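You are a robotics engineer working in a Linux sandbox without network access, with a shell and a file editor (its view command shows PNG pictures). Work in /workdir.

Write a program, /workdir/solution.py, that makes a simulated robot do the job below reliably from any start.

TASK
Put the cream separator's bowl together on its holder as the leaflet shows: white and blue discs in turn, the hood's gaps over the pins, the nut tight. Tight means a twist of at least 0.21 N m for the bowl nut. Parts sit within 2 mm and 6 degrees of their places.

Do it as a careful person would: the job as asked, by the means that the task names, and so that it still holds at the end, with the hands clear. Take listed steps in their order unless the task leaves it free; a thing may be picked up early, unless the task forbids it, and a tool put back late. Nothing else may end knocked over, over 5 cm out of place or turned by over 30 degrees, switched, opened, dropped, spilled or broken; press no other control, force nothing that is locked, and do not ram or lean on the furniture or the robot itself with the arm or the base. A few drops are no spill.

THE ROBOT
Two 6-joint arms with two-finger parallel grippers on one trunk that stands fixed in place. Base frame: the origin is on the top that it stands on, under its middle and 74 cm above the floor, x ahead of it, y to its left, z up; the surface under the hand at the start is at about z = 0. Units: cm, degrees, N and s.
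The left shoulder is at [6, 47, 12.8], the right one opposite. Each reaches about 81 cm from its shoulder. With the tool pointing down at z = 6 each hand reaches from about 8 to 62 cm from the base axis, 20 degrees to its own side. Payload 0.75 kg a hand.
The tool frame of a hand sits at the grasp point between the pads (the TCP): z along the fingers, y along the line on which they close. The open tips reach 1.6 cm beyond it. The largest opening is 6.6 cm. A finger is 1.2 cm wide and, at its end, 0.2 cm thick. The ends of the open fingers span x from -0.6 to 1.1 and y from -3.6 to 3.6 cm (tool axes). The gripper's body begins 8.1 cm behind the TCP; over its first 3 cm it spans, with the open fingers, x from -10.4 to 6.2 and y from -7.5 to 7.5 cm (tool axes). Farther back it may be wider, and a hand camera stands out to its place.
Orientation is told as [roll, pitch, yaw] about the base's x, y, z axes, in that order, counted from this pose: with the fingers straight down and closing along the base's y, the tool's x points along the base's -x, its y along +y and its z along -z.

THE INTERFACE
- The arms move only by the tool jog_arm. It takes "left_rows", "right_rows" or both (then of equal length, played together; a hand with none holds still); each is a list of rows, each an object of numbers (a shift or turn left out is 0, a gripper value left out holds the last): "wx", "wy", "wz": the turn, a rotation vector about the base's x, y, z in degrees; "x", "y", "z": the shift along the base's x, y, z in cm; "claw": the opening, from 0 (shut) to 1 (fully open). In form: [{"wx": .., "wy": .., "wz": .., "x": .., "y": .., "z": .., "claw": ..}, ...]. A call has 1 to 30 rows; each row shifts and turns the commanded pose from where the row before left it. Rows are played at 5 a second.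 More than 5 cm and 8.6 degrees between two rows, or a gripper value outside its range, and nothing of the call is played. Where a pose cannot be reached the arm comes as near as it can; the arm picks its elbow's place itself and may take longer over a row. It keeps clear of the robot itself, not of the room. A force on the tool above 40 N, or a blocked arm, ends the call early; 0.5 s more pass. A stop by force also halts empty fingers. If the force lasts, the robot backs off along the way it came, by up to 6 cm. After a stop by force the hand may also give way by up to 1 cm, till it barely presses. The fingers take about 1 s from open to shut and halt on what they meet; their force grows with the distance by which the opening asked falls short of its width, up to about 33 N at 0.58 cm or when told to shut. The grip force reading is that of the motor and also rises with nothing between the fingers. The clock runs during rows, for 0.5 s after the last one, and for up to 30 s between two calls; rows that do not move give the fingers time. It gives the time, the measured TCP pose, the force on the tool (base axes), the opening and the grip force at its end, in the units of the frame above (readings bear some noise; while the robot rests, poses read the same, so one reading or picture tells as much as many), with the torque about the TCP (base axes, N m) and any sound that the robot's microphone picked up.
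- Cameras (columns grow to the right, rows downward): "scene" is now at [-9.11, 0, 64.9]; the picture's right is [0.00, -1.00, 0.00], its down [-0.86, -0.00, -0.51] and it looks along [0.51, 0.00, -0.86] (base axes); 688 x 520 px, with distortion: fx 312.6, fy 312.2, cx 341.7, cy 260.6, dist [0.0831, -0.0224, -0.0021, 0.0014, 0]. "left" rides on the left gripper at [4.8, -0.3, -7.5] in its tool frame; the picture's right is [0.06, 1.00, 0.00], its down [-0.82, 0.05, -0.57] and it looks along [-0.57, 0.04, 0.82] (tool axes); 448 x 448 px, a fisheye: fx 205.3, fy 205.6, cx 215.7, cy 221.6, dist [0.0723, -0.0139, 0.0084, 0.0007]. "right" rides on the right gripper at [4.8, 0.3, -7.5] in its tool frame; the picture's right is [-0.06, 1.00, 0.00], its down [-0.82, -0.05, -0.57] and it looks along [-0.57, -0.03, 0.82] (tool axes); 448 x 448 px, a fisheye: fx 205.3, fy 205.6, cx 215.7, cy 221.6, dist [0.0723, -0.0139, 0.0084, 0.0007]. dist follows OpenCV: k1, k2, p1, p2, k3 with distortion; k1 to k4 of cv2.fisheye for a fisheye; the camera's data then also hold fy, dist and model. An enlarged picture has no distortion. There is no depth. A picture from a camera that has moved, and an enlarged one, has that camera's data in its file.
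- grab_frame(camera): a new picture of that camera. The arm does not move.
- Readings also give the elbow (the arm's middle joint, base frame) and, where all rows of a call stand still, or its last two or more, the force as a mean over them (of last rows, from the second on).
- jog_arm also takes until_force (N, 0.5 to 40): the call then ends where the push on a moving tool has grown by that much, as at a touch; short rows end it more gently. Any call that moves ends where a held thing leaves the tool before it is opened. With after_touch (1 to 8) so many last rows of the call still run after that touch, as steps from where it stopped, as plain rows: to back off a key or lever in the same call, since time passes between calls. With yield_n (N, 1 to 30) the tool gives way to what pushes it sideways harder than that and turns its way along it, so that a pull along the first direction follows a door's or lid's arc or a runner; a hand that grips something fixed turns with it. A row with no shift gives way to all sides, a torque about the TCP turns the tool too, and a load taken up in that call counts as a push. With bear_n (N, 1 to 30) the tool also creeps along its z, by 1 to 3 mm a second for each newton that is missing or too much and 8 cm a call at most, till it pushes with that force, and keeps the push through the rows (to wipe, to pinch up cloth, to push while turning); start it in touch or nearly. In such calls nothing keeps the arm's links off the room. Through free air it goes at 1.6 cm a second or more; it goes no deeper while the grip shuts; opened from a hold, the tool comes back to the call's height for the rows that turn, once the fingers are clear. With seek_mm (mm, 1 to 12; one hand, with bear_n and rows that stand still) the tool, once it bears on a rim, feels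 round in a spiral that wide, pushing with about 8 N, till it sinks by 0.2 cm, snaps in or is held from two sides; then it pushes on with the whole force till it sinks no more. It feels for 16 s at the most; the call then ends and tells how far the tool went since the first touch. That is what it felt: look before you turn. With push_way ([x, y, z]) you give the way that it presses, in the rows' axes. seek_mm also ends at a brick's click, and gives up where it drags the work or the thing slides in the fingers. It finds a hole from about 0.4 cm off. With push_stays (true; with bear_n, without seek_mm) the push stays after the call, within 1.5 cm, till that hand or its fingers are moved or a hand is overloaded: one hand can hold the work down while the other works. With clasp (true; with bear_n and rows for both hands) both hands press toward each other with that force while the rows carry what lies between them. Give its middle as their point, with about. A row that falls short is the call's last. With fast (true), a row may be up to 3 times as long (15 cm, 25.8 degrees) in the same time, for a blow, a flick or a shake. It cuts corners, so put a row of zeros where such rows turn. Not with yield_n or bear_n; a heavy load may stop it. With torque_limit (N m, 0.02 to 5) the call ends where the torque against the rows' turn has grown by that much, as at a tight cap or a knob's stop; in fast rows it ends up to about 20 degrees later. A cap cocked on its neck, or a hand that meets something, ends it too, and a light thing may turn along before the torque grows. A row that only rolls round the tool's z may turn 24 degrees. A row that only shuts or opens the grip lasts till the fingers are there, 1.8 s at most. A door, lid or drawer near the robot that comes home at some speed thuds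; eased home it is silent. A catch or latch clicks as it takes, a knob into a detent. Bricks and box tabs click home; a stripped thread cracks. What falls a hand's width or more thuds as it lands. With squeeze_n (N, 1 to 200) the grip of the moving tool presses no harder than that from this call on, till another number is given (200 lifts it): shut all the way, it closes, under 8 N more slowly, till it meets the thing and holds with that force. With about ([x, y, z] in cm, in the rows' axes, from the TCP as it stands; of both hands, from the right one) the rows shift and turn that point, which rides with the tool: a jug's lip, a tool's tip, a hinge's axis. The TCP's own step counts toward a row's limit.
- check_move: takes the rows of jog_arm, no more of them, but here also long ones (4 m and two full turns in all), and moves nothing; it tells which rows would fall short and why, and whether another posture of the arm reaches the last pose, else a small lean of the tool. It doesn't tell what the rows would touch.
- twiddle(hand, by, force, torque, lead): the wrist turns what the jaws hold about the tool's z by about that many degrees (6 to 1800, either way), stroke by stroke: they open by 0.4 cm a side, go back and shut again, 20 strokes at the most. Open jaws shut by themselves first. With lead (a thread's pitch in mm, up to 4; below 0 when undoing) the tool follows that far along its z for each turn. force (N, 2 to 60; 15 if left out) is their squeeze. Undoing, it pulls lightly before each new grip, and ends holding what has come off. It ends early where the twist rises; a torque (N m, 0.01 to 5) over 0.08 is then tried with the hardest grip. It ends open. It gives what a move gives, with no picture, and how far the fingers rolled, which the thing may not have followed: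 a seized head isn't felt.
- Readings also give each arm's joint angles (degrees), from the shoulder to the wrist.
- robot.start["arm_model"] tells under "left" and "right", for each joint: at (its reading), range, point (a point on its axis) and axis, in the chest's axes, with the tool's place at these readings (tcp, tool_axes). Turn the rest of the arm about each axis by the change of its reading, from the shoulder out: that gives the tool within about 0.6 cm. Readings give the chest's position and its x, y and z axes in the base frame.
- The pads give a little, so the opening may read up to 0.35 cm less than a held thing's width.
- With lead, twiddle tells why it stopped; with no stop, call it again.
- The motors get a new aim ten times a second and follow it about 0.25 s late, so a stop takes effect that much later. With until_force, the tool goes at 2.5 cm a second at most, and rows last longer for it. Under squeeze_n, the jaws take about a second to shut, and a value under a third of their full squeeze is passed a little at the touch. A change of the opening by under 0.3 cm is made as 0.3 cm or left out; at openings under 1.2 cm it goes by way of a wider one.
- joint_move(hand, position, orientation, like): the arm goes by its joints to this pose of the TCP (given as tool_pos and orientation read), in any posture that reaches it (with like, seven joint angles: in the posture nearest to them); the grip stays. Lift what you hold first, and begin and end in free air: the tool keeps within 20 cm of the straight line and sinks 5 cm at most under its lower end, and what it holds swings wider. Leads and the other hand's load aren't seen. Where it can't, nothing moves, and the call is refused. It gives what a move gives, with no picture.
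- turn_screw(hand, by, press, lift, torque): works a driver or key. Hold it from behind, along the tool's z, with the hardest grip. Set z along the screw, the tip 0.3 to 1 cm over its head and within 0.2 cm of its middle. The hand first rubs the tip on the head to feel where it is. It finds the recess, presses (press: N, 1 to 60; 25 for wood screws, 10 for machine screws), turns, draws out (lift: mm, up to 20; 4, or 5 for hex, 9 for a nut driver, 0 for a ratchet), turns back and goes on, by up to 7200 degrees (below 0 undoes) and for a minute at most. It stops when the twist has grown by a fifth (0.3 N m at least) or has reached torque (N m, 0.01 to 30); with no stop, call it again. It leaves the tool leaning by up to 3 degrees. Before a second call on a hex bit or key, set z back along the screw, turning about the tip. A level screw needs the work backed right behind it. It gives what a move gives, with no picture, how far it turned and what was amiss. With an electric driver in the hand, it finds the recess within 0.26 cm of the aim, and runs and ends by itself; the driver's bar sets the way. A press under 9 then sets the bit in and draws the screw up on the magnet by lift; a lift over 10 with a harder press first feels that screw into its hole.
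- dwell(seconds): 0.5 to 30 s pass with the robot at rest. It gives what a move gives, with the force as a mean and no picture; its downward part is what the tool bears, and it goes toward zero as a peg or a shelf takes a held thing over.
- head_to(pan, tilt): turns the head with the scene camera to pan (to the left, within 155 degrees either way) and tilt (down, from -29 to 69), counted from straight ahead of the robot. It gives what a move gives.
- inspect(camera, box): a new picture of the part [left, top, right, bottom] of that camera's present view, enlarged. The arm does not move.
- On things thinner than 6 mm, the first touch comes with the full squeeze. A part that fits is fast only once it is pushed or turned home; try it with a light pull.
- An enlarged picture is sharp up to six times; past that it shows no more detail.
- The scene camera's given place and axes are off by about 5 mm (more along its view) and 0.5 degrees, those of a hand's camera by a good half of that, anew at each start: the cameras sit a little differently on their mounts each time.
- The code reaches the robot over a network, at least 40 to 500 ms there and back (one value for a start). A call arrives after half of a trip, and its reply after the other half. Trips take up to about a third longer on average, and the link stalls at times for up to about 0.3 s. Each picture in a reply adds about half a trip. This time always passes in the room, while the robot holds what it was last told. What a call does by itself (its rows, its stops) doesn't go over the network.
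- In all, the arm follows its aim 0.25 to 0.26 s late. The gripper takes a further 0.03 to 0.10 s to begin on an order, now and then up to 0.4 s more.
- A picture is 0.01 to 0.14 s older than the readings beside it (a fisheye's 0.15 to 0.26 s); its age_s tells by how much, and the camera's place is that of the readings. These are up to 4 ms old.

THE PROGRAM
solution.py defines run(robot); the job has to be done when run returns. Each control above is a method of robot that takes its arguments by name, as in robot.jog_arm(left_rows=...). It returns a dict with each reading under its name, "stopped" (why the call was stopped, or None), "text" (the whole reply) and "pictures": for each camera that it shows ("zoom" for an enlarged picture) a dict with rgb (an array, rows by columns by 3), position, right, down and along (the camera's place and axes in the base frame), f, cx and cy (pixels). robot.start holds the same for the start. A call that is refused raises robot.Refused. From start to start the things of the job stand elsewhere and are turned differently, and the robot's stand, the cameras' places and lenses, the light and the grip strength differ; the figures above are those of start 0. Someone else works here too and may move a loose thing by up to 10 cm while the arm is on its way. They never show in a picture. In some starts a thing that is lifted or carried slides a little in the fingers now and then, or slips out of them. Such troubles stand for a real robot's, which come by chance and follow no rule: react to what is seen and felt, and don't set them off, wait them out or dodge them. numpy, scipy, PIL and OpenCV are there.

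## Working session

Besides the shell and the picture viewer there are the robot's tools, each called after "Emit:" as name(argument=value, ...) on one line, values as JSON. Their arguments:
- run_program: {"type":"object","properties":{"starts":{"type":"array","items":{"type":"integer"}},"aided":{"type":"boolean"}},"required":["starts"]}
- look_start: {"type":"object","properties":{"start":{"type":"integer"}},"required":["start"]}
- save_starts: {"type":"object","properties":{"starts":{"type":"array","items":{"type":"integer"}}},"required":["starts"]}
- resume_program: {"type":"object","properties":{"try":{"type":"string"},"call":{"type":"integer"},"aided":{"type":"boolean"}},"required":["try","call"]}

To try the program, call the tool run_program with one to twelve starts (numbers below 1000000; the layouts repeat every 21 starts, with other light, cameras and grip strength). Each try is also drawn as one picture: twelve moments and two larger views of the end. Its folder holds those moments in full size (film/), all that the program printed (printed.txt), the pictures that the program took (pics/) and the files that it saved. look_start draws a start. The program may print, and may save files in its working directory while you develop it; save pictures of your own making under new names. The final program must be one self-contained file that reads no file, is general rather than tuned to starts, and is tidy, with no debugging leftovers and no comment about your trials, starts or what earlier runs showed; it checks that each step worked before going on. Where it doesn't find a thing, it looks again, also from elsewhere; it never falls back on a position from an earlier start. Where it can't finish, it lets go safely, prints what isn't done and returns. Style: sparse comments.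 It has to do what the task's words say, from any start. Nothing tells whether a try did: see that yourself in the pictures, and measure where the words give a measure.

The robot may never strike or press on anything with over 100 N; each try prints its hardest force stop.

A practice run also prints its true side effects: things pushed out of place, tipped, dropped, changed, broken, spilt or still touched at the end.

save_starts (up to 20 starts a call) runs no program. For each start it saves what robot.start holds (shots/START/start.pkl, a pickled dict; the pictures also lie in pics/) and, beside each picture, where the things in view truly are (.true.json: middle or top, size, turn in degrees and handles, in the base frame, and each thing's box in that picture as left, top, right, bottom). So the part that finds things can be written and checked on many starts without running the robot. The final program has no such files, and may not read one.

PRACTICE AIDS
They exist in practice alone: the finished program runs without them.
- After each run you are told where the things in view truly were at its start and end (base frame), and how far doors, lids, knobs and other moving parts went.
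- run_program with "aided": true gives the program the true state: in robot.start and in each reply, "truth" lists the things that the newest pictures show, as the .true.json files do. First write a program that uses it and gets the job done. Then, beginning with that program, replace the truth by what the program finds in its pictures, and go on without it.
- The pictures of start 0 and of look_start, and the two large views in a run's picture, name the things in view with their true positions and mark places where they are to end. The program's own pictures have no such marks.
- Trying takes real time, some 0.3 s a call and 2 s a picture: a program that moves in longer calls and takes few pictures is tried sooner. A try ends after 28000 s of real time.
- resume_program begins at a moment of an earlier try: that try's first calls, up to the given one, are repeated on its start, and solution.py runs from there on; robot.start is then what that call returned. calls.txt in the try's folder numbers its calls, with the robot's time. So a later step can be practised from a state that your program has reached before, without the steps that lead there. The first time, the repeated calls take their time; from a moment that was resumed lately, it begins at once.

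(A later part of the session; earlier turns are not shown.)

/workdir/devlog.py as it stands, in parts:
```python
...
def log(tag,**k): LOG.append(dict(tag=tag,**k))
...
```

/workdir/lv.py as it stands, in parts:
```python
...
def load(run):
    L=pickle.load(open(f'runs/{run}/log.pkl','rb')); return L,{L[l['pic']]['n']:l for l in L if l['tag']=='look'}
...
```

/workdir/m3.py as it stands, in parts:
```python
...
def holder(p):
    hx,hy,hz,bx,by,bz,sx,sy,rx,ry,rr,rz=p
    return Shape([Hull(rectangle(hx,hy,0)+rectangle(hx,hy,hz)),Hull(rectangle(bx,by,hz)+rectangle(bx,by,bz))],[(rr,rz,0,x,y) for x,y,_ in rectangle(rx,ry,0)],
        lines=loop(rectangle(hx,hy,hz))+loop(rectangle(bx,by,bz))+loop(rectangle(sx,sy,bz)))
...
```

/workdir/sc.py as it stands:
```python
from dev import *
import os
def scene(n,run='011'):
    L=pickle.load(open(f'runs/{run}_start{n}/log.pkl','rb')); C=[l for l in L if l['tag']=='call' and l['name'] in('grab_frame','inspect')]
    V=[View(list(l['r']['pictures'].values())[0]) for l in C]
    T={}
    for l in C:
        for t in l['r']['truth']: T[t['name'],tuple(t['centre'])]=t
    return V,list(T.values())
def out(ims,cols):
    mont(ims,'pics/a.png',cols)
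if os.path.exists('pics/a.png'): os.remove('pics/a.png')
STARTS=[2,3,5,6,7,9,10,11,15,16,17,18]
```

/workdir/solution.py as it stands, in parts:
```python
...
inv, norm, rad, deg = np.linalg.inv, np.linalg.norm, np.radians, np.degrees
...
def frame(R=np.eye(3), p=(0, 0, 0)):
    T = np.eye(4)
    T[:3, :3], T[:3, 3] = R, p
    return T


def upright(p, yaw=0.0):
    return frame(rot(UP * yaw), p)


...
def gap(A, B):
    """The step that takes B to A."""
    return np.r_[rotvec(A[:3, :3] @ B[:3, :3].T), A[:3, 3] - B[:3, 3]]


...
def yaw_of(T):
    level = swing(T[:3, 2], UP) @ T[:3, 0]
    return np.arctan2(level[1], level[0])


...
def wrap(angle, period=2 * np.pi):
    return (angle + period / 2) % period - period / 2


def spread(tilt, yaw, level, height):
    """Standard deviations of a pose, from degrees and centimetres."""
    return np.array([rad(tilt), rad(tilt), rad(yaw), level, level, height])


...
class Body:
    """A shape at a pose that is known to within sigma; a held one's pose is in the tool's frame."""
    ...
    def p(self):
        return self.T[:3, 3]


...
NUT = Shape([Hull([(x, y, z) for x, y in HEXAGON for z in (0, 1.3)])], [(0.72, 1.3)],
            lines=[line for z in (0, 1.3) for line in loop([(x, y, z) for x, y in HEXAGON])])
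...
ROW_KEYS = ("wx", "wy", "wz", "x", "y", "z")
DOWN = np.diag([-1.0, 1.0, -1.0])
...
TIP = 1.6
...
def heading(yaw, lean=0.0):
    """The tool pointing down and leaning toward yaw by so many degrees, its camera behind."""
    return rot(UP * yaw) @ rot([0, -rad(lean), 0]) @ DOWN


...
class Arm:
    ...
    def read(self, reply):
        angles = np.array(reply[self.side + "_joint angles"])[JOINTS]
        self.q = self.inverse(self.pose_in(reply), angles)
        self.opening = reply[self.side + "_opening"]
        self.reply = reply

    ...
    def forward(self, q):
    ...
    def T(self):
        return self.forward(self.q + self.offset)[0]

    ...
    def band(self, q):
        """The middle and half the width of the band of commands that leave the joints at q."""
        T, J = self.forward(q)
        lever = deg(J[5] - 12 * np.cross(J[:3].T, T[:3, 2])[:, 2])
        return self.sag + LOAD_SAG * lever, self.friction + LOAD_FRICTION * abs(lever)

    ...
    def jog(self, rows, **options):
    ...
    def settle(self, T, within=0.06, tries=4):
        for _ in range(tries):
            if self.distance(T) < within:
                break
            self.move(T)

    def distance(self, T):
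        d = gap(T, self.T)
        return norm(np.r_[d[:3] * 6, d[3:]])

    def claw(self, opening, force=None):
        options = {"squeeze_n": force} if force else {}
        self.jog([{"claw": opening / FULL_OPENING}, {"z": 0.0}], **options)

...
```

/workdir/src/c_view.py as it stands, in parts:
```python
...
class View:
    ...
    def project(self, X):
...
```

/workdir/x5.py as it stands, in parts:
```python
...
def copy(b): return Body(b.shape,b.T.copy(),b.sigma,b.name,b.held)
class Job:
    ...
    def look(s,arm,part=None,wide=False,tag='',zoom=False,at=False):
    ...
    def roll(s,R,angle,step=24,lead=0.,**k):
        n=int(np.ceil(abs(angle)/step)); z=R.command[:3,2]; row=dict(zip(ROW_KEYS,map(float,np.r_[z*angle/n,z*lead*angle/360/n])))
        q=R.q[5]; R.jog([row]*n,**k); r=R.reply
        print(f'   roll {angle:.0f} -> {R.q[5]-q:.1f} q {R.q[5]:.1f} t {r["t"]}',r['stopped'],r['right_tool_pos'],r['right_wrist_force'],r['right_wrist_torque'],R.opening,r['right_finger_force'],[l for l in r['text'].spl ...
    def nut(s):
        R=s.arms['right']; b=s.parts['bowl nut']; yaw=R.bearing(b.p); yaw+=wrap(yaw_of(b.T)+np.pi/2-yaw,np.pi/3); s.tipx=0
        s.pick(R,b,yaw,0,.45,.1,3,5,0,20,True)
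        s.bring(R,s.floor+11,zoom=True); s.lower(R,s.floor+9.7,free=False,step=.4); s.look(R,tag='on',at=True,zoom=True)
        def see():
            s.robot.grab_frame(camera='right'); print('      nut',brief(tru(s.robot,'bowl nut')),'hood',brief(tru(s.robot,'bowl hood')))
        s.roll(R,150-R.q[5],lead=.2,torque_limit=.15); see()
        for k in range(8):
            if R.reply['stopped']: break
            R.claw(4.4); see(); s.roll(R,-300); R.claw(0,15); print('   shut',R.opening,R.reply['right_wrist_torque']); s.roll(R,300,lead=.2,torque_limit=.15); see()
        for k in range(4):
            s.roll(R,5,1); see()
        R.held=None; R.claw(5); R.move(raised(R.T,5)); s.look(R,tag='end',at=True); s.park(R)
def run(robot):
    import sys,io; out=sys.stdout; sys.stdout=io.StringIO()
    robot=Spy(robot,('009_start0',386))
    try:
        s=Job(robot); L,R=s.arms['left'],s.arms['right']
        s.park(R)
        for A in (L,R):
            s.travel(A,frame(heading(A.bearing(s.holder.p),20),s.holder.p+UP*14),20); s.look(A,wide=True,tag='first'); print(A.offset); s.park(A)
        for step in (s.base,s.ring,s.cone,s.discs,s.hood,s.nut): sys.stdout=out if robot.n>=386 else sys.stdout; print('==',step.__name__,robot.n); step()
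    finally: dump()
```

Emit:
resume_program(try="009_start0", call=386, aided=true)

```text
start 0: the program ran to its end; ended at 856 s after 97 calls; force stops 0; side effects: none; picture: runs/012_start0/film.png
truly, at the start (base frame, cm): bowl base middle [3.8, 29.4, 5.3], turned 47.0 degrees; sealing ring middle [27.7, -47.7, 1.5], turned -79.0 degrees; distributor cone middle [42.8, 36.9, 2.9], turned -19.0 degrees; white disc middle [26.8, 7.3, 3.0], turned -101.0 degrees; blue disc middle [21.0, -36.2, 3.0], turned -94.0 degrees; white disc middle [35.8, 5.5, 3.0], turned -101.0 degrees; blue disc middle [28.5, 16.3, 3.0], turned -101.0 degrees; white disc middle [21.6, -27.0, 3.0], turned -94.0 degrees; blue disc middle [31.4, -18.4, 3.0], turned -94.0 degrees; white disc middle [22.3, -17.8, 3.0], turned -94.0 degrees; blue disc middle [30.2, 25.3, 3.0], turned -101.0 degrees; white disc middle [37.5, 14.6, 3.0], turned -101.0 degrees; red top disc middle [30.8, -27.6, 3.7], turned -94.0 degrees; bowl hood middle [51.7, -38.2, 3.6], turned 53.0 degrees; bowl nut middle [39.0, -49.3, 0.7], turned 87.0 degrees; drying board middle [33.0, 15.4, 2.3], turned -101.0 degrees
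truly, at the end (base frame, cm): bowl base middle [26.5, -4.9, 6.7], turned 90.0 degrees; bowl hood middle [26.5, -4.9, 7.2], turned 88.0 degrees; bowl nut middle [26.5, -4.9, 12.0], turned 131.0 degrees; ring rest middle [27.7, -47.7, 0.7], turned -79.0 degrees; bowl rest middle [26.5, 38.0, 1.0], turned -90.0 degrees; drying board middle [26.2, -27.3, 2.3], turned -94.0 degrees
05 0.  ]
   lower 11.1 miss [ 0.07 -0.17 -0.48] [0.5, 2.8, 13.5]
449 795s on: seen 244 sup 0.91 jump 0.2d 0.48 | bowl nut s0.97 [26.44 -4.85 12.31] y154 t0.4 err [-0.06  0.15  0.01] y154.0 t0
   roll 153 -> 152.9 q 150.1 t 799.6 None [26.55, -5.78, 13.92] [-4.4, -8.1, 6.4] [0.1, -0.09, 0.08] 2.96 18.3 []
      nut ([26.6, -5.0, 12.3], 1.0, 1) hood ([26.6, -5.1, 7.2], 89.0, 1)
      nut ([26.5, -5.0, 12.3], 1.0, 0) hood ([26.6, -5.1, 7.2], 89.0, 0)
   roll -300 -> -299.3 q -148.6 t 805.2 None [26.68, -6.06, 12.93] [-3.9, -7.7, -2.4] [0.06, -0.03, -0.11] 4.35 0.1 []
   shut 2.99 [-0.08, -0.11, -0.1]
   roll 300 -> 299.4 q 150.0 t 811.2 None [26.43, -5.74, 12.83] [-3.7, -3.4, -0.1] [0.21, 0.05, 0.1] 2.99 12.0 []
      nut ([26.5, -5.2, 12.2], 62.0, 1) hood ([26.5, -5.2, 7.2], 87.0, 1)
      nut ([26.5, -5.0, 12.2], 62.0, 0) hood ([26.5, -5.1, 7.2], 87.0, 0)
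   roll -300 -> -299.2 q -148.8 t 816.9 None [26.67, -6.04, 12.81] [-4.2, -7.8, -1.6] [0.0, 0.04, -0.11] 4.39 0.0 []
   shut 2.99 [-0.02, -0.14, -0.06]
   roll 300 -> 299.2 q 149.7 t 823.1 None [26.47, -5.74, 12.8] [-5.0, -6.4, -0.3] [0.17, 0.06, 0.14] 2.99 12.6 []
      nut ([26.5, -5.1, 12.0], 122.0, 0) hood ([26.5, -5.1, 7.2], 87.0, 0)
      nut ([26.5, -5.0, 12.0], 122.0, 0) hood ([26.5, -5.1, 7.2], 87.0, 0)
   roll -300 -> -299.2 q -148.8 t 828.8 None [26.66, -6.01, 12.64] [-3.3, -5.7, -0.2] [-0.04, 0.1, -0.11] 4.39 0.0 []
   shut 3.66 [-0.02, 0.09, 0.0]
   roll 300 -> 76.7 q -72.7 t 832.8 stopped in row 4 (right hand): the held thing left the tool; the commanded pose is now the measured one [27.53, -6.2, 12.49] [2.6, 4.2, 0.7] [-0.11, 0.03, -0.04] 1.45 4.1 []
      nut ([25.8, -4.0, 12.3], 131.0, 7) hood ([26.1, -4.4, 7.5], 86.0, 7)
   roll 5 -> 4.7 q -68.0 t 835.0 None [27.58, -6.36, 12.5] [-0.9, -4.3, -1.4] [0.12, 0.05, 0.06] 0.02 0.0 []
      nut ([25.6, -4.1, 12.3], 130.0, 7) hood ([26.0, -4.5, 7.5], 86.0, 7)
   roll 5 -> 4.9 q -63.1 t 837.3 None [27.59, -6.4, 12.51] [-2.4, -5.8, -1.0] [0.12, 0.04, 0.11] 0.02 0.3 []
      nut ([25.6, -4.0, 12.3], 130.0, 7) hood ([26.0, -4.4, 7.5], 86.0, 7)
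   roll 5 -> 4.7 q -58.4 t 839.5 None [27.67, -6.43, 12.51] [1.1, 0.5, 2.7] [-0.09, 0.05, 0.12] 0.02 0.1 []
      nut ([25.7, -3.9, 12.3], 131.0, 8) hood ([26.1, -4.4, 7.5], 86.0, 8)
   roll 5 -> 5.6 q -52.8 t 841.8 None [27.79, -6.44, 12.52] [1.7, -0.7, 1.9] [-0.09, 0.18, 0.11] 0.02 0.1 []
      nut ([25.8, -3.7, 12.3], 131.0, 8) hood ([26.1, -4.3, 7.5], 87.0, 8)
481 846s end: seen 295 sup 0.73 jump 0.2d 0.44
```

```bash
cd /workdir; head -32 runs/012_start0/printed.txt | cut -c1-200; python3 lv.py 012_start0 3 1.0 412 416 449 450 456 467
```

```text
== hood 386
hood twist -73.89887890194849
389 704s above: seen 0 sup 0.00 jump 0.0d 0.00 | bowl hood s0.87 [ 52.17 -38.02   3.81] y52 t0.9 err [0.47 0.18 0.21] y53.0 t0
393 708s at: seen 0 sup 0.00 jump 0.0d 0.00 | bowl hood s0.89 [ 52.14 -37.98   3.74] y53 t0.7 err [0.44 0.22 0.14] y53.0 t0
grip 3.64 22.3 None
398 715s lifted: seen 0 sup 0.00 jump 0.0d 0.00 | bowl hood s0.83 [ 52.37 -37.97   7.47] y52 t0.9 err [0.37 0.23 0.17] y52.0 t0
grip 3.64 22.5 [ 2.39 -0.04  7.37]
402 724s align: seen 130 sup 0.82 jump 0.0d 0.43 | bowl hood s0.40 [26.13 -4.58 16.02] y90 t0.6 err [-0.57  0.22  0.52] y90.0 t5
   off [ 0.39 -0.44 -0.02] [ 0.4   0.4  -0.49]
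408 731s align: seen 158 sup 0.80 jump 0.0d 0.44 | bowl hood s0.82 [26.78 -5.23 15.69] y90 t4.3 err [-0.32  0.07  0.39] y89.0 t4
   off [-0.04  0.04  0.34] [2.65 3.35 0.06]
410 734s align: seen 149 sup 0.85 jump 0.1d 0.41 | bowl hood s0.85 [26.56 -4.97 16.05] y89 t0.8 err [-0.24  0.03  0.35] y89.0 t0
   off [-0.01 -0.04 -0.04] [0.18 0.74 1.06]
414 738s align: seen 138 sup 0.79 jump 0.1d 0.46 | bowl hood s0.86 [26.53 -4.95 16.19] y90 t0.2 err [-0.27  0.05  0.49] y90.0 t0
   off [-0.02 -0.05 -0.19] [-0.08  0.13 -0.08]
   lower 5.6 miss [ 0.06  0.05 -0.03] [0.3, 0.6, 1.5]
418 745s mid: seen 90 sup 0.87 jump 0.0d 0.39 | bowl hood s0.81 [26.41 -5.22  8.98] y90 t0.2 err [-0.19  0.08  0.28] y90.0 t1
   lower 3.0999999999999996 miss [ 0.23  0.05 -0.73] [-2.4, -1.1, 11.9]
421 749s down: seen 108 sup 0.71 jump 0.0d 0.38 | bowl hood s0.91 [26.36 -5.04  7.38] y90 t0.7 err [-0.24  0.06  0.18] y90.0 t0
425 753s placed: seen 102 sup 0.76 jump 0.1d 0.42 | bowl hood s0.91 [26.38 -5.04  7.44] y89 t0.6 err [-0.22  0.06  0.24] y90.0 t0
TRUE ([26.6, -5.1, 7.2], 90.0, 0)
== nut 425
428 763s above: seen 0 sup 0.00 jump 0.0d 0.00 | bowl nut s0.98 [ 39.45 -49.22   0.75] y87 t0.9 err [0.45 0.08 0.05] y87.0 t0
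433 769s at: seen 0 sup 0.00 jump 0.0d 0.00 | bowl nut s0.98 [ 39.48 -49.19   0.68] y87 t1.1 err [ 0.48  0.11 -0.02] y87.0 t0
grip 2.98 18.9 None
438 776s lifted: seen 0 sup 0.00 jump 0.0d 0.00 | bowl nut s0.97 [ 39.62 -49.09   4.71] y87 t0.8 err [0.52 0.11 0.01] y87.0 t0
grip 2.98 19.1 [0.05 0.03 1.91]
442 786s align: seen 247 sup 0.90 jump 0.1d 0.53 | bowl nut s0.96 [26.44 -4.37 12.6 ] y154 t0.2 err [-0.16  0.23 -0.1 ] y154.0 t1
   off [ 0.06 -0.62  0.45] [-0.17 -0.06  0.  ]
447 792s align: seen 242 sup 0.91 jump 0.2d 0.51 | bowl nut s0.95 [26.51 -5.01 12.98] y154 t0.2 err [-0.09  0.19 -0.12] y154.0 t1
   off [-0.01  0.01  0.07] [0.19 0.05 0.  ]
   lower 11.1 miss [ 0.07 -0.17 -0.48] [0.5, 2.8, 13.5]
```

View /workdir/pics/a.png

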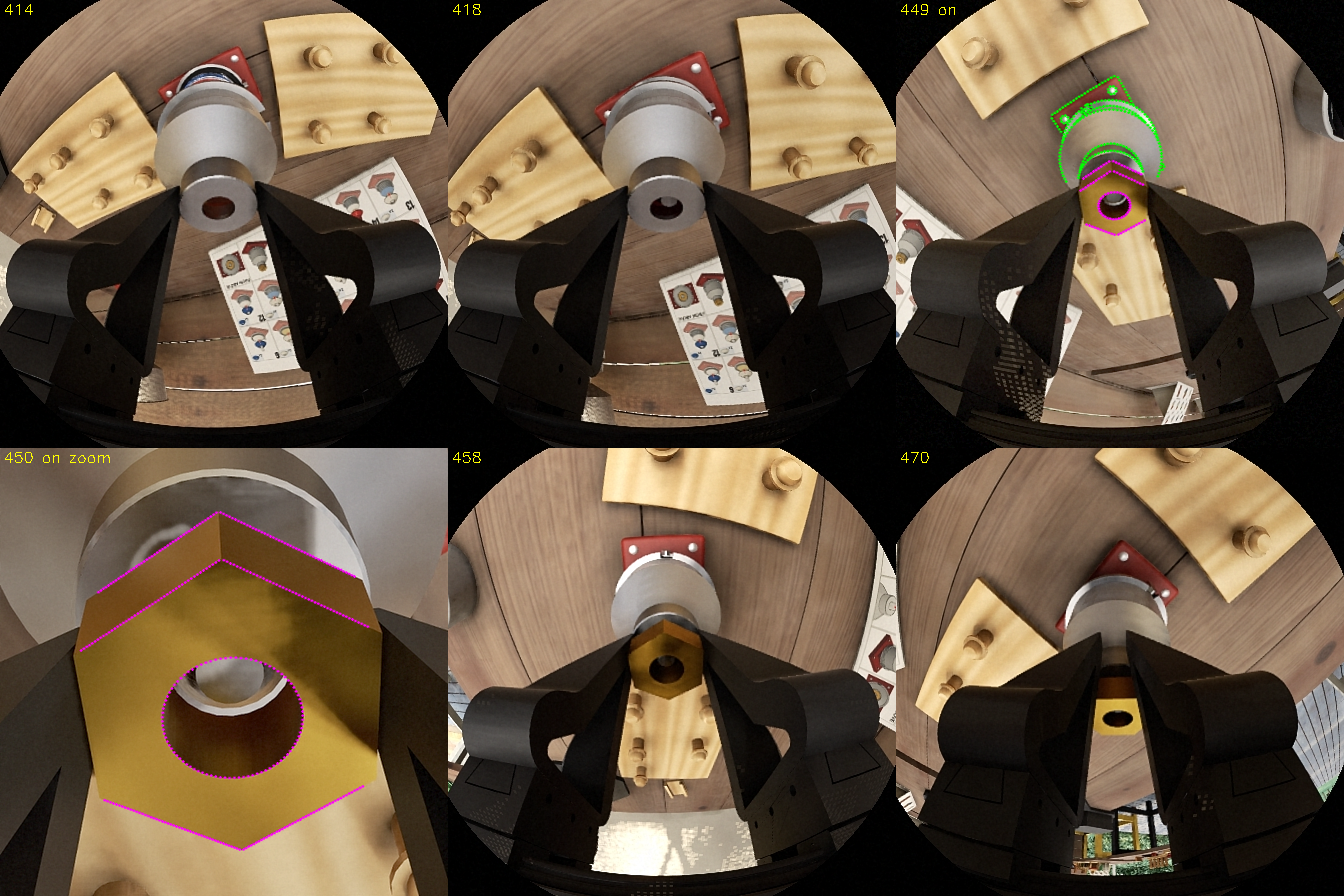

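```bash
cd /workdir; python3 - <<'E'
x=open('x5.py').read()
a=x.index("        s.roll(R,150-R.q[5]"); b=x.index("        R.held=None; R.claw(5); R.move")
x=x[:a]+'''        def relax():
            step=gap(R.forward(R.q+R.band(R.q)[0])[0],R.command); R.jog([dict(zip(ROW_KEYS,map(float,np.r_[deg(step[:3]),step[3:]])))])
        nut=Body(NUT,R.T@R.held.T,spread(.5,4,.2,.2),'bowl nut'); R.held=None
        relax(); s.roll(R,150-R.q[5],torque_limit=.12); see(); tight=False; turned=150
        for k in range(9):
            nut.T=upright(np.r_[s.holder.p[:2],max(s.floor+9.4,nut.p[2]-.2*turned/360)],yaw_of(R.T@np.diag([-1.,1,-1,1]))+np.pi/2)
            R.claw(4.6); s.roll(R,-300 if not tight else -120); 
            for j in range(3):
                s.look(R,nut,tag='regrip',at=True,zoom=j==0)
                yaw=yaw_of(frame(R.T[:3,:3]@DOWN)); yaw+=wrap(yaw_of(nut.T)+np.pi/2-yaw,np.pi/3)
                G=frame(heading(yaw),np.r_[nut.p[:2],nut.p[2]+.4+TIP]); print('      off',gap(G,R.T)[3:],deg(gap(G,R.T)[:3]))
                if R.distance(G)<.12: break
                R.settle(G,.07)
            relax(); R.claw(0,15 if not tight else 200); print('   shut',R.opening,R.reply['right_wrist_torque'],R.reply['right_tool_pos']); q=R.q[5]
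            if tight: break
            s.roll(R,300,step=12,torque_limit=.1); see(); turned=R.q[5]-q; tight=R.reply['stopped']
        for k in range(30):
            s.roll(R,4,1)
            if k%5==4: see()
            if R.reply['right_wrist_torque'][2]>1.3 or R.opening>3.3: break
'''+x[b:]
x=x.replace("('009_start0',386)","('012_start0',450)").replace("robot.n>=386","robot.n>=420")
open('x5.py','w').write(x)
E
cat src/[a-d]_*.py devlog.py x5.py > solution.py
```

```text
(no output)
```

Emit:
resume_program(try="012_start0", call=450, aided=true)

```text
start 0: the program ran to its end; ended at 1038 s after 131 calls; force stops 0; side effects: none; picture: runs/013_start0/film.png
truly, at the start (base frame, cm): bowl base middle [3.8, 29.4, 5.3], turned 47.0 degrees; sealing ring middle [27.7, -47.7, 1.5], turned -79.0 degrees; distributor cone middle [42.8, 36.9, 2.9], turned -19.0 degrees; white disc middle [26.8, 7.3, 3.0], turned -101.0 degrees; blue disc middle [21.0, -36.2, 3.0], turned -94.0 degrees; white disc middle [35.8, 5.5, 3.0], turned -101.0 degrees; blue disc middle [28.5, 16.3, 3.0], turned -101.0 degrees; white disc middle [21.6, -27.0, 3.0], turned -94.0 degrees; blue disc middle [31.4, -18.4, 3.0], turned -94.0 degrees; white disc middle [22.3, -17.8, 3.0], turned -94.0 degrees; blue disc middle [30.2, 25.3, 3.0], turned -101.0 degrees; white disc middle [37.5, 14.6, 3.0], turned -101.0 degrees; red top disc middle [30.8, -27.6, 3.7], turned -94.0 degrees; bowl hood middle [51.7, -38.2, 3.6], turned 53.0 degrees; bowl nut middle [39.0, -49.3, 0.7], turned 87.0 degrees; drying board middle [33.0, 15.4, 2.3], turned -101.0 degrees
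truly, at the end (base frame, cm): bowl base middle [26.5, -5.0, 6.7], turned 87.0 degrees; bowl hood middle [26.5, -5.1, 7.2], turned 85.0 degrees; bowl nut middle [26.5, -5.0, 11.4], turned 104.0 degrees; ring rest middle [27.7, -47.7, 0.7], turned -79.0 degrees; bowl rest middle [26.5, 38.0, 1.0], turned -90.0 degrees; drying board middle [26.2, -27.3, 2.3], turned -94.0 degrees
82 jump 0.1d 0.52 | bowl nut s0.98 [26.43 -4.94 11.49] y4 t0.4 err [-0.07  0.06 -0.01] y4.0 t0
      off [-0.04  0.15 -0.47] [-0.17 -0.01  1.58]
547 980s regrip: seen 262 sup 0.84 jump 0.1d 0.53 | bowl nut s0.96 [26.44 -4.89 11.5 ] y4 t0.4 err [-0.06  0.11  0.  ] y4.0 t0
      off [-0.04  0.01  0.02] [-0.39  0.24  0.76]
   shut 2.99 [-0.08, 0.16, 0.0] [26.4, -5.65, 13.31]
   roll 300 -> 237.6 q 85.5 t 990.4 stopped in row 21 (right hand): the torque grew by the amount asked; the commanded pose is now the measured one [26.41, -5.76, 13.22] [0.4, 1.2, -0.1] [-0.12, -0.02, -0.14] 2.99 12.6 []
      nut ([26.4, -5.0, 11.5], 127.0, 0) hood ([26.5, -5.1, 7.2], 89.0, 0)
   roll -120 -> -120.1 q -34.7 t 994.3 None [26.3, -5.88, 13.41] [-4.9, -8.9, -1.9] [0.09, -0.01, -0.08] 4.61 0.0 []
554 994s regrip: seen 250 sup 0.87 jump 0.2d 0.48 | bowl nut s0.96 [26.41 -4.87 11.37] y67 t0.3 err [ 0.01  0.13 -0.03] y127.0 t0
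      off [ 0.03  0.35 -0.14] [ 0.28 -1.34  1.04]
560 1001s regrip: seen 253 sup 0.87 jump 0.2d 0.53 | bowl nut s0.92 [26.43 -4.83 11.26] y67 t0.4 err [ 0.03  0.17 -0.14] y127.0 t0
      off [-0.01 -0.11 -0.27] [-0.17  0.03  0.65]
564 1006s regrip: seen 273 sup 0.89 jump 0.3d 0.52 | bowl nut s0.90 [26.45 -4.89 11.3 ] y67 t0.5 err [ 0.05  0.11 -0.1 ] y127.0 t0
      off [-0.01 -0.02  0.03] [-0.03 -0.31 -0.06]
   shut 2.94 [0.0, 0.07, 0.05] [26.44, -5.53, 13.21]
   roll 4 -> 2.8 q -32.7 t 1010.7 None [26.47, -5.55, 13.18] [1.2, -1.1, 0.6] [-0.03, -0.16, 0.41] 2.94 32.9 []
   roll 4 -> 3.8 q -28.9 t 1012.3 None [26.47, -5.54, 13.17] [4.4, 6.2, 3.2] [-0.31, -0.15, 0.56] 2.94 33.0 []
   roll 4 -> 3.8 q -25.0 t 1013.9 None [26.47, -5.54, 13.17] [2.2, 1.8, 1.0] [-0.08, -0.09, 0.61] 2.94 33.3 []
   roll 4 -> 3.5 q -21.5 t 1015.5 None [26.47, -5.51, 13.17] [3.6, 5.8, 2.8] [-0.24, -0.12, 0.89] 2.96 33.1 []
   roll 4 -> 4.1 q -17.4 t 1017.1 None [26.5, -5.49, 13.2] [2.8, 1.1, -0.2] [0.07, -0.03, 0.88] 2.99 33.0 []
      nut ([26.5, -5.0, 11.4], 112.0, 0) hood ([26.5, -5.1, 7.2], 86.0, 0)
   roll 4 -> 3.9 q -13.6 t 1019.1 None [26.52, -5.45, 13.19] [4.5, 5.1, -0.4] [-0.03, 0.04, 0.9] 3.03 32.3 []
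   roll 4 -> 3.8 q -9.8 t 1020.7 None [26.56, -5.37, 13.18] [6.5, 7.8, 1.3] [-0.17, 0.02, 0.99] 3.11 33.7 []
   roll 4 -> 3.6 q -6.3 t 1022.3 None [26.57, -5.36, 13.18] [4.8, 6.4, 0.9] [-0.13, -0.15, 1.13] 3.13 33.4 []
   roll 4 -> 3.9 q -2.4 t 1023.9 None [26.59, -5.36, 13.19] [5.8, 8.7, 2.3] [-0.12, -0.07, 1.34] 3.16 33.0 []
579 1028s end: seen 295 sup 0.75 jump 0.2d 0.49
```

```bash
cd /workdir; grep -v "regrip zoom" runs/013_start0/printed.txt | sed -n 11,75p | cut -c1-175 | grep -v "regrip:"; python3 - <<'E'
import pickle
L=pickle.load(open('runs/013_start0/log.pkl','rb'))
for l in L:
    if l['tag']=='call' and 'right_opening' in l['r']:
        x=[t for t in l['r']['text'].split('\n') if not t.startswith(('left_','right_','chest','head','t:'))]
        if x and l['n']>380: print(l['n'],x)
E
```

```text
   lower 11.1 miss [ 0.07 -0.17 -0.48] [0.5, 2.8, 13.5]
449 795s on: seen 244 sup 0.91 jump 0.2d 0.48 | bowl nut s0.97 [26.44 -4.85 12.31] y154 t0.4 err [-0.06  0.15  0.01] y154.0 t0
   roll 153 -> 152.9 q 150.1 t 816.5 None [26.54, -5.84, 14.02] [-4.0, -8.9, -3.8] [0.02, 0.01, 0.09] 2.96 18.5 []
      nut ([26.6, -5.1, 12.3], 2.0, 1) hood ([26.6, -5.1, 7.2], 87.0, 1)
   roll -300 -> -299.5 q -148.7 t 821.8 None [26.55, -5.66, 14.33] [-3.0, -3.8, -0.1] [-0.06, 0.03, -0.1] 4.56 0.0 []
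      off [-0.16 -0.09 -0.22] [ 0.25 -0.17  1.02]
      off [-0.04  0.09  0.12] [ 0.26 -0.27  0.27]
      off [ 0.05 -0.02  0.01] [-0.02  0.34 -0.03]
   shut 2.98 [-0.11, 0.02, -0.02] [26.27, -5.77, 14.08]
   roll 300 -> 299.8 q 150.0 t 842.5 None [26.42, -5.95, 13.97] [-3.1, -6.4, -0.1] [-0.03, -0.13, 0.1] 2.98 12.7 []
      nut ([26.5, -5.1, 12.2], 62.0, 1) hood ([26.5, -5.1, 7.2], 87.0, 1)
   roll -300 -> -299.2 q -149.1 t 847.7 None [26.25, -5.85, 14.12] [-2.7, -3.7, -1.9] [-0.06, 0.08, -0.06] 4.57 0.2 []
      off [ 0.14  0.13 -0.18] [0.11 0.12 0.82]
      off [-0.06 -0.04 -0.03] [-0.29  0.12  0.44]
   shut 2.99 [-0.13, 0.07, 0.06] [26.48, -5.67, 14.02]
   roll 300 -> 299.9 q 149.9 t 866.6 None [26.44, -5.86, 13.94] [-2.9, -7.9, 0.1] [0.05, 0.09, 0.1] 2.99 12.9 []
      nut ([26.5, -5.3, 12.1], 122.0, 1) hood ([26.5, -5.2, 7.3], 87.0, 1)
   roll -300 -> -299.4 q -149.4 t 872.1 None [26.37, -5.78, 14.36] [-1.2, -1.7, -0.6] [-0.08, 0.1, -0.1] 4.61 0.0 []
      off [-0.01  0.06 -0.49] [-0.57  0.12  0.85]
      off [ 0.03  0.01 -0.04] [0.1  0.02 0.05]
   shut 2.99 [-0.13, -0.08, -0.05] [26.37, -5.68, 13.88]
   roll 300 -> 299.8 q 149.5 t 887.1 None [26.38, -6.0, 13.83] [-4.3, -8.1, -0.4] [0.15, -0.03, 0.11] 2.98 12.6 []
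      nut ([26.5, -5.3, 12.0], -178.0, 1) hood ([26.5, -5.2, 7.3], 87.0, 1)
   roll -300 -> -299.0 q -149.4 t 892.3 None [26.35, -5.91, 14.19] [-3.1, -6.7, -0.9] [0.09, 0.03, -0.07] 4.57 0.1 []
      off [-0.    0.22 -0.47] [-0.12  0.2   1.25]
      off [0.08 0.13 0.07] [ 0.12 -0.08  0.31]
      off [ 0.01 -0.05  0.02] [-0.03  0.07 -0.01]
   shut 2.99 [0.07, 0.13, 0.05] [26.45, -5.58, 13.75]
   roll 300 -> 299.9 q 149.0 t 914.2 None [26.46, -5.82, 13.68] [-4.3, -7.9, -0.3] [0.08, 0.02, 0.09] 2.99 12.6 []
      nut ([26.5, -5.2, 11.9], -117.0, 1) hood ([26.5, -5.2, 7.3], 87.0, 1)
   roll -300 -> -299.9 q -150.7 t 919.7 None [26.37, -5.64, 14.13] [-3.7, -4.6, -1.4] [-0.04, 0.09, -0.11] 4.59 0.1 []
      off [ 0.   -0.14 -0.54] [-0.61  0.14  0.49]
      off [0.07 0.11 0.03] [-0.04 -0.2   0.45]
      off [ 0.06  0.03 -0.23] [-0.04  0.05 -0.26]
   shut 2.99 [0.07, -0.11, -0.04] [26.39, -5.72, 13.52]
   roll 300 -> 300.0 q 148.2 t 950.3 None [26.48, -5.92, 13.44] [-1.6, -4.3, 0.1] [-0.02, 0.01, 0.14] 2.99 12.1 []
      nut ([26.5, -5.2, 11.7], -57.0, 1) hood ([26.5, -5.2, 7.3], 87.0, 1)
   roll -300 -> -299.2 q -150.9 t 955.6 None [26.35, -5.73, 13.81] [-2.7, -5.1, -0.6] [0.01, 0.01, -0.08] 4.59 0.0 []
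      off [ 0.03  0.07 -0.31] [-0.15 -0.2   0.85]
      off [0.02 0.04 0.01] [ 0.28 -0.14  0.06]
   shut 2.99 [-0.02, 0.1, -0.01] [26.39, -5.67, 13.47]
   roll 300 -> 299.7 q 147.9 t 972.0 None [26.53, -5.94, 13.41] [-3.8, -8.6, 0.0] [0.11, -0.2, 0.13] 2.98 15.8 []
      nut ([26.6, -5.2, 11.6], 4.0, 1) hood ([26.6, -5.2, 7.3], 87.0, 1)
   roll -300 -> -299.2 q -150.7 t 977.2 None [26.42, -5.85, 13.82] [-4.1, -7.6, -2.2] [0.1, 0.0, -0.05] 4.57 0.0 []
      off [-0.04  0.15 -0.47] [-0.17 -0.01  1.58]
      off [-0.04  0.01  0.02] [-0.39  0.24  0.76]
   shut 2.99 [-0.08, 0.16, 0.0] [26.4, -5.65, 13.31]
   roll 300 -> 237.6 q 85.5 t 990.4 stopped in row 21 (right hand): the torque grew by the amount asked; the commanded pose is now the measured one [26.41, -5.76, 13.22] [0.4,
381 ["right joints allow a turn about the tool's z of: [170.0, -170.0]"]
382 ["right joints allow a turn about the tool's z of: [170.0, -170.0]"]
383 ["right joints allow a turn about the tool's z of: [180.0, -170.0]"]
384 ["right joints allow a turn about the tool's z of: [180.0, -170.0]"]
385 ["right joints allow a turn about the tool's z of: [180.0, -170.0]"]
387 ["right joints allow a turn about the tool's z of: [80.0, -260.0]"]
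388 ["right joints allow a turn about the tool's z of: [80.0, -260.0]"]
391 ["right joints allow a turn about the tool's z of: [80.0, -260.0]"]
392 ["right joints allow a turn about the tool's z of: [80.0, -260.0]"]
394 ["right joints allow a turn about the tool's z of: [80.0, -260.0]"]
395 ["right joints allow a turn about the tool's z of: [80.0, -260.0]"]
396 ["right joints allow a turn about the tool's z of: [80.0, -260.0]"]
397 ["right joints allow a turn about the tool's z of: [80.0, -260.0]"]
400 ["right joints allow a turn about the tool's z of: [80.0, -270.0]"]
401 ["right joints allow a turn about the tool's z of: [80.0, -270.0]"]
404 ["right joints allow a turn about the tool's z of: [80.0, -260.0]"]
405 ["right joints allow a turn about the tool's z of: [80.0, -260.0]"]
406 ["right joints allow a turn about the tool's z of: [80.0, -260.0]"]
407 ["right joints allow a turn about the tool's z of: [80.0, -260.0]"]
409 ["right joints allow a turn about the tool's z of: [80.0, -260.0]"]
411 ["right joints allow a turn about the tool's z of: [80.0, -260.0]"]
412 ["right joints allow a turn about the tool's z of: [80.0, -260.0]"]
413 ["right joints allow a turn about the tool's z of: [80.0, -260.0]"]
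415 ["right joints allow a turn about the tool's z of: [80.0, -260.0]"]
416 ["right joints allow a turn about the tool's z of: [80.0, -260.0]"]
417 ["right joints allow a turn about the tool's z of: [80.0, -270.0]"]
420 ["right joints allow a turn about the tool's z of: [80.0, -270.0]"]
423 ["right joints allow a turn about the tool's z of: [80.0, -270.0]"]
424 ["right joints allow a turn about the tool's z of: [80.0, -260.0]"]
426 ["right joints allow a turn about the tool's z of: [180.0, -170.0]"]
427 ["right joints allow a turn about the tool's z of: [180.0, -170.0]"]
430 ["right joints allow a turn about the tool's z of: [170.0, -170.0]"]
431 ["right joints allow a turn about the tool's z of: [170.0, -170.0]"]
432 ["right joints allow a turn about the tool's z of: [170.0, -170.0]"]
434 ["right joints allow a turn about the tool's z of: [170.0, -170.0]"]
435 ["right joints allow a turn about the tool's z of: [170.0, -170.0]"]
436 ["right joints allow a turn about the tool's z of: [170.0, -170.0]"]
437 ["right joints allow a turn about the tool's z of: [170.0, -170.0]"]
440 ["right joints allow a turn about the tool's z of: [170.0, -170.0]"]
441 ["right joints allow a turn about the tool's z of: [170.0, -170.0]"]
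444 ["right joints allow a turn about the tool's z of: [170.0, -170.0]"]
445 ["right joints allow a turn about the tool's z of: [170.0, -170.0]"]
446 ["right joints allow a turn about the tool's z of: [170.0, -170.0]"]
448 ["right joints allow a turn about the tool's z of: [170.0, -170.0]"]
451 ["right joints allow a turn about the tool's z of: [170.0, -170.0]"]
452 ["right joints allow a turn about the tool's z of: [20.0, -320.0]"]
454 ["right joints allow a turn about the tool's z of: [20.0, -320.0]"]
455 ["right joints allow a turn about the tool's z of: [320.0, -20.0]"]
458 ["right joints allow a turn about the tool's z of: [320.0, -20.0]"]
459 ["right joints allow a turn about the tool's z of: [320.0, -20.0]"]
460 ["right joints allow a turn about the tool's z of: [320.0, -20.0]"]
461 ["right joints allow a turn about the tool's z of: [320.0, -20.0]"]
463 ["right joints allow a turn about the tool's z of: [320.0, -20.0]"]
465 ["right joints allow a turn about the tool's z of: [320.0, -20.0]"]
466 ["right joints allow a turn about the tool's z of: [320.0, -20.0]"]
467 ["right joints allow a turn about the tool's z of: [20.0, -320.0]"]
469 ["right joints allow a turn about the tool's z of: [20.0, -320.0]"]
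470 ["right joints allow a turn about the tool's z of: [320.0, -20.0]"]
473 ["right joints allow a turn about the tool's z of: [320.0, -20.0]"]
474 ["right joints allow a turn about the tool's z of: [320.0, -20.0]"]
475 ["right joints allow a turn about the tool's z of: [320.0, -20.0]"]
476 ["right joints allow a turn about the tool's z of: [320.0, -20.0]"]
478 ["right joints allow a turn about the tool's z of: [320.0, -20.0]"]
479 ["right joints allow a turn about the tool's z of: [320.0, -20.0]"]
480 ["right joints allow a turn about the tool's z of: [20.0, -320.0]"]
482 ["right joints allow a turn about the tool's z of: [20.0, -320.0]"]
483 ["right joints allow a turn about the tool's z of: [320.0, -20.0]"]
486 ["right joints allow a turn about the tool's z of: [320.0, -20.0]"]
488 ["right joints allow a turn about the tool's z of: [320.0, -20.0]"]
489 ["right joints allow a turn about the tool's z of: [320.0, -20.0]"]
490 ["right joints allow a turn about the tool's z of: [20.0, -320.0]"]
492 ["right joints allow a turn about the tool's z of: [20.0, -320.0]"]
493 ["right joints allow a turn about the tool's z of: [320.0, -20.0]"]
496 ["right joints allow a turn about the tool's z of: [320.0, -20.0]"]
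497 ["right joints allow a turn about the tool's z of: [320.0, -20.0]"]
498 ["right joints allow a turn about the tool's z of: [320.0, -20.0]"]
499 ["right joints allow a turn about the tool's z of: [320.0, -20.0]"]
501 ["right joints allow a turn about the tool's z of: [320.0, -20.0]"]
502 ["right joints allow a turn about the tool's z of: [320.0, -20.0]"]
504 ["right joints allow a turn about the tool's z of: [320.0, -20.0]"]
505 ["right joints allow a turn about the tool's z of: [320.0, -20.0]"]
506 ["right joints allow a turn about the tool's z of: [20.0, -320.0]"]
508 ["right joints allow a turn about the tool's z of: [20.0, -320.0]"]
509 ["right joints allow a turn about the tool's z of: [320.0, -20.0]"]
512 ["right joints allow a turn about the tool's z of: [320.0, -20.0]"]
513 ["right joints allow a turn about the tool's z of: [320.0, -20.0]"]
514 ["right joints allow a turn about the tool's z of: [320.0, -20.0]"]
515 ["right joints allow a turn about the tool's z of: [320.0, -20.0]"]
517 ["right joints allow a turn about the tool's z of: [320.0, -20.0]"]
518 ["right joints allow a turn about the tool's z of: [320.0, -20.0]"]
519 ["right joints allow a turn about the tool's z of: [320.0, -20.0]"]
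520 ["right joints allow a turn about the tool's z of: [320.0, -20.0]"]
522 ["right joints allow a turn about the tool's z of: [320.0, -20.0]"]
523 ["right joints allow a turn about the tool's z of: [320.0, -20.0]"]
524 ["right joints allow a turn about the tool's z of: [320.0, -20.0]"]
525 ["right joints allow a turn about the tool's z of: [320.0, -20.0]"]
526 ["right joints allow a turn about the tool's z of: [320.0, -20.0]"]
527 ["right joints allow a turn about the tool's z of: [320.0, -20.0]"]
528 ["right joints allow a turn about the tool's z of: [20.0, -320.0]"]
530 ["right joints allow a turn about the tool's z of: [20.0, -320.0]"]
531 ["right joints allow a turn about the tool's z of: [320.0, -20.0]"]
534 ["right joints allow a turn about the tool's z of: [320.0, -20.0]"]
535 ["right joints allow a turn about the tool's z of: [320.0, -20.0]"]
536 ["right joints allow a turn about the tool's z of: [320.0, -20.0]"]
538 ["right joints allow a turn about the tool's z of: [320.0, -20.0]"]
539 ["right joints allow a turn about the tool's z of: [320.0, -20.0]"]
540 ["right joints allow a turn about the tool's z of: [20.0, -320.0]"]
542 ["right joints allow a turn about the tool's z of: [20.0, -320.0]"]
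543 ["right joints allow a turn about the tool's z of: [320.0, -20.0]"]
546 ["right joints allow a turn about the tool's z of: [320.0, -20.0]"]
548 ["right joints allow a turn about the tool's z of: [320.0, -20.0]"]
549 ["right joints allow a turn about the tool's z of: [320.0, -20.0]"]
550 ["right joints allow a turn about the tool's z of: [90.0, -260.0]", 'stopped in row 21 (right hand): the torque grew by the amount asked; the commanded pose is now the measured one']
552 ["right joints allow a turn about the tool's z of: [90.0, -260.0]"]
553 ["right joints allow a turn about the tool's z of: [210.0, -140.0]"]
556 ["right joints allow a turn about the tool's z of: [210.0, -140.0]"]
557 ["right joints allow a turn about the tool's z of: [210.0, -140.0]"]
558 ["right joints allow a turn about the tool's z of: [210.0, -140.0]"]
559 ["right joints allow a turn about the tool's z of: [210.0, -140.0]"]
561 ["right joints allow a turn about the tool's z of: [210.0, -140.0]"]
562 ["right joints allow a turn about the tool's z of: [210.0, -140.0]"]
563 ["right joints allow a turn about the tool's z of: [210.0, -140.0]"]
565 ["right joints allow a turn about the tool's z of: [210.0, -140.0]"]
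566 ["right joints allow a turn about the tool's z of: [210.0, -140.0]"]
567 ["right joints allow a turn about the tool's z of: [200.0, -140.0]"]
568 ["right joints allow a turn about the tool's z of: [200.0, -140.0]"]
569 ["right joints allow a turn about the tool's z of: [190.0, -150.0]"]
570 ["right joints allow a turn about the tool's z of: [190.0, -150.0]"]
571 ["right joints allow a turn about the tool's z of: [190.0, -160.0]"]
573 ["right joints allow a turn about the tool's z of: [180.0, -160.0]"]
574 ["right joints allow a turn about the tool's z of: [180.0, -160.0]"]
575 ["right joints allow a turn about the tool's z of: [170.0, -170.0]"]
576 ["right joints allow a turn about the tool's z of: [170.0, -170.0]"]
577 ["right joints allow a turn about the tool's z of: [170.0, -170.0]"]
578 ["right joints allow a turn about the tool's z of: [170.0, -170.0]"]
580 ["right joints allow a turn about the tool's z of: [170.0, -170.0]"]
581 ["right joints allow a turn about the tool's z of: [170.0, -170.0]"]
```

```bash
cd /workdir; cat > t8.py <<'E'
from sc import *
ims=[]
for n in STARTS:
    V,T=scene(n)
    for name in ('bowl base','distributor cone','bowl hood','bowl nut','sealing ring','white disc','red top disc','blue disc'):
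        t=[t for t in T if t['name']==name][0]; c=np.array(t['centre'])
        v=max(V[1:7],key=lambda v:min(*v.project(c),*(np.array(v.rgb.shape[1::-1])-v.project(c))))
        ims.append(cv2.getRectSubPix(v.rgb[...,::-1].copy(),(116,116),tuple(map(float,v.project(c)))))
ims=[ims[8*j+i] for i in range(8) for j in range(12)]
out(ims,12); print([v.rgb.shape for v in V])
E
python3 t8.py
```

```text
[(520, 688, 3), (516, 688, 3), (516, 688, 3), (516, 688, 3), (516, 688, 3), (516, 688, 3), (516, 688, 3), (516, 688, 3)]
```

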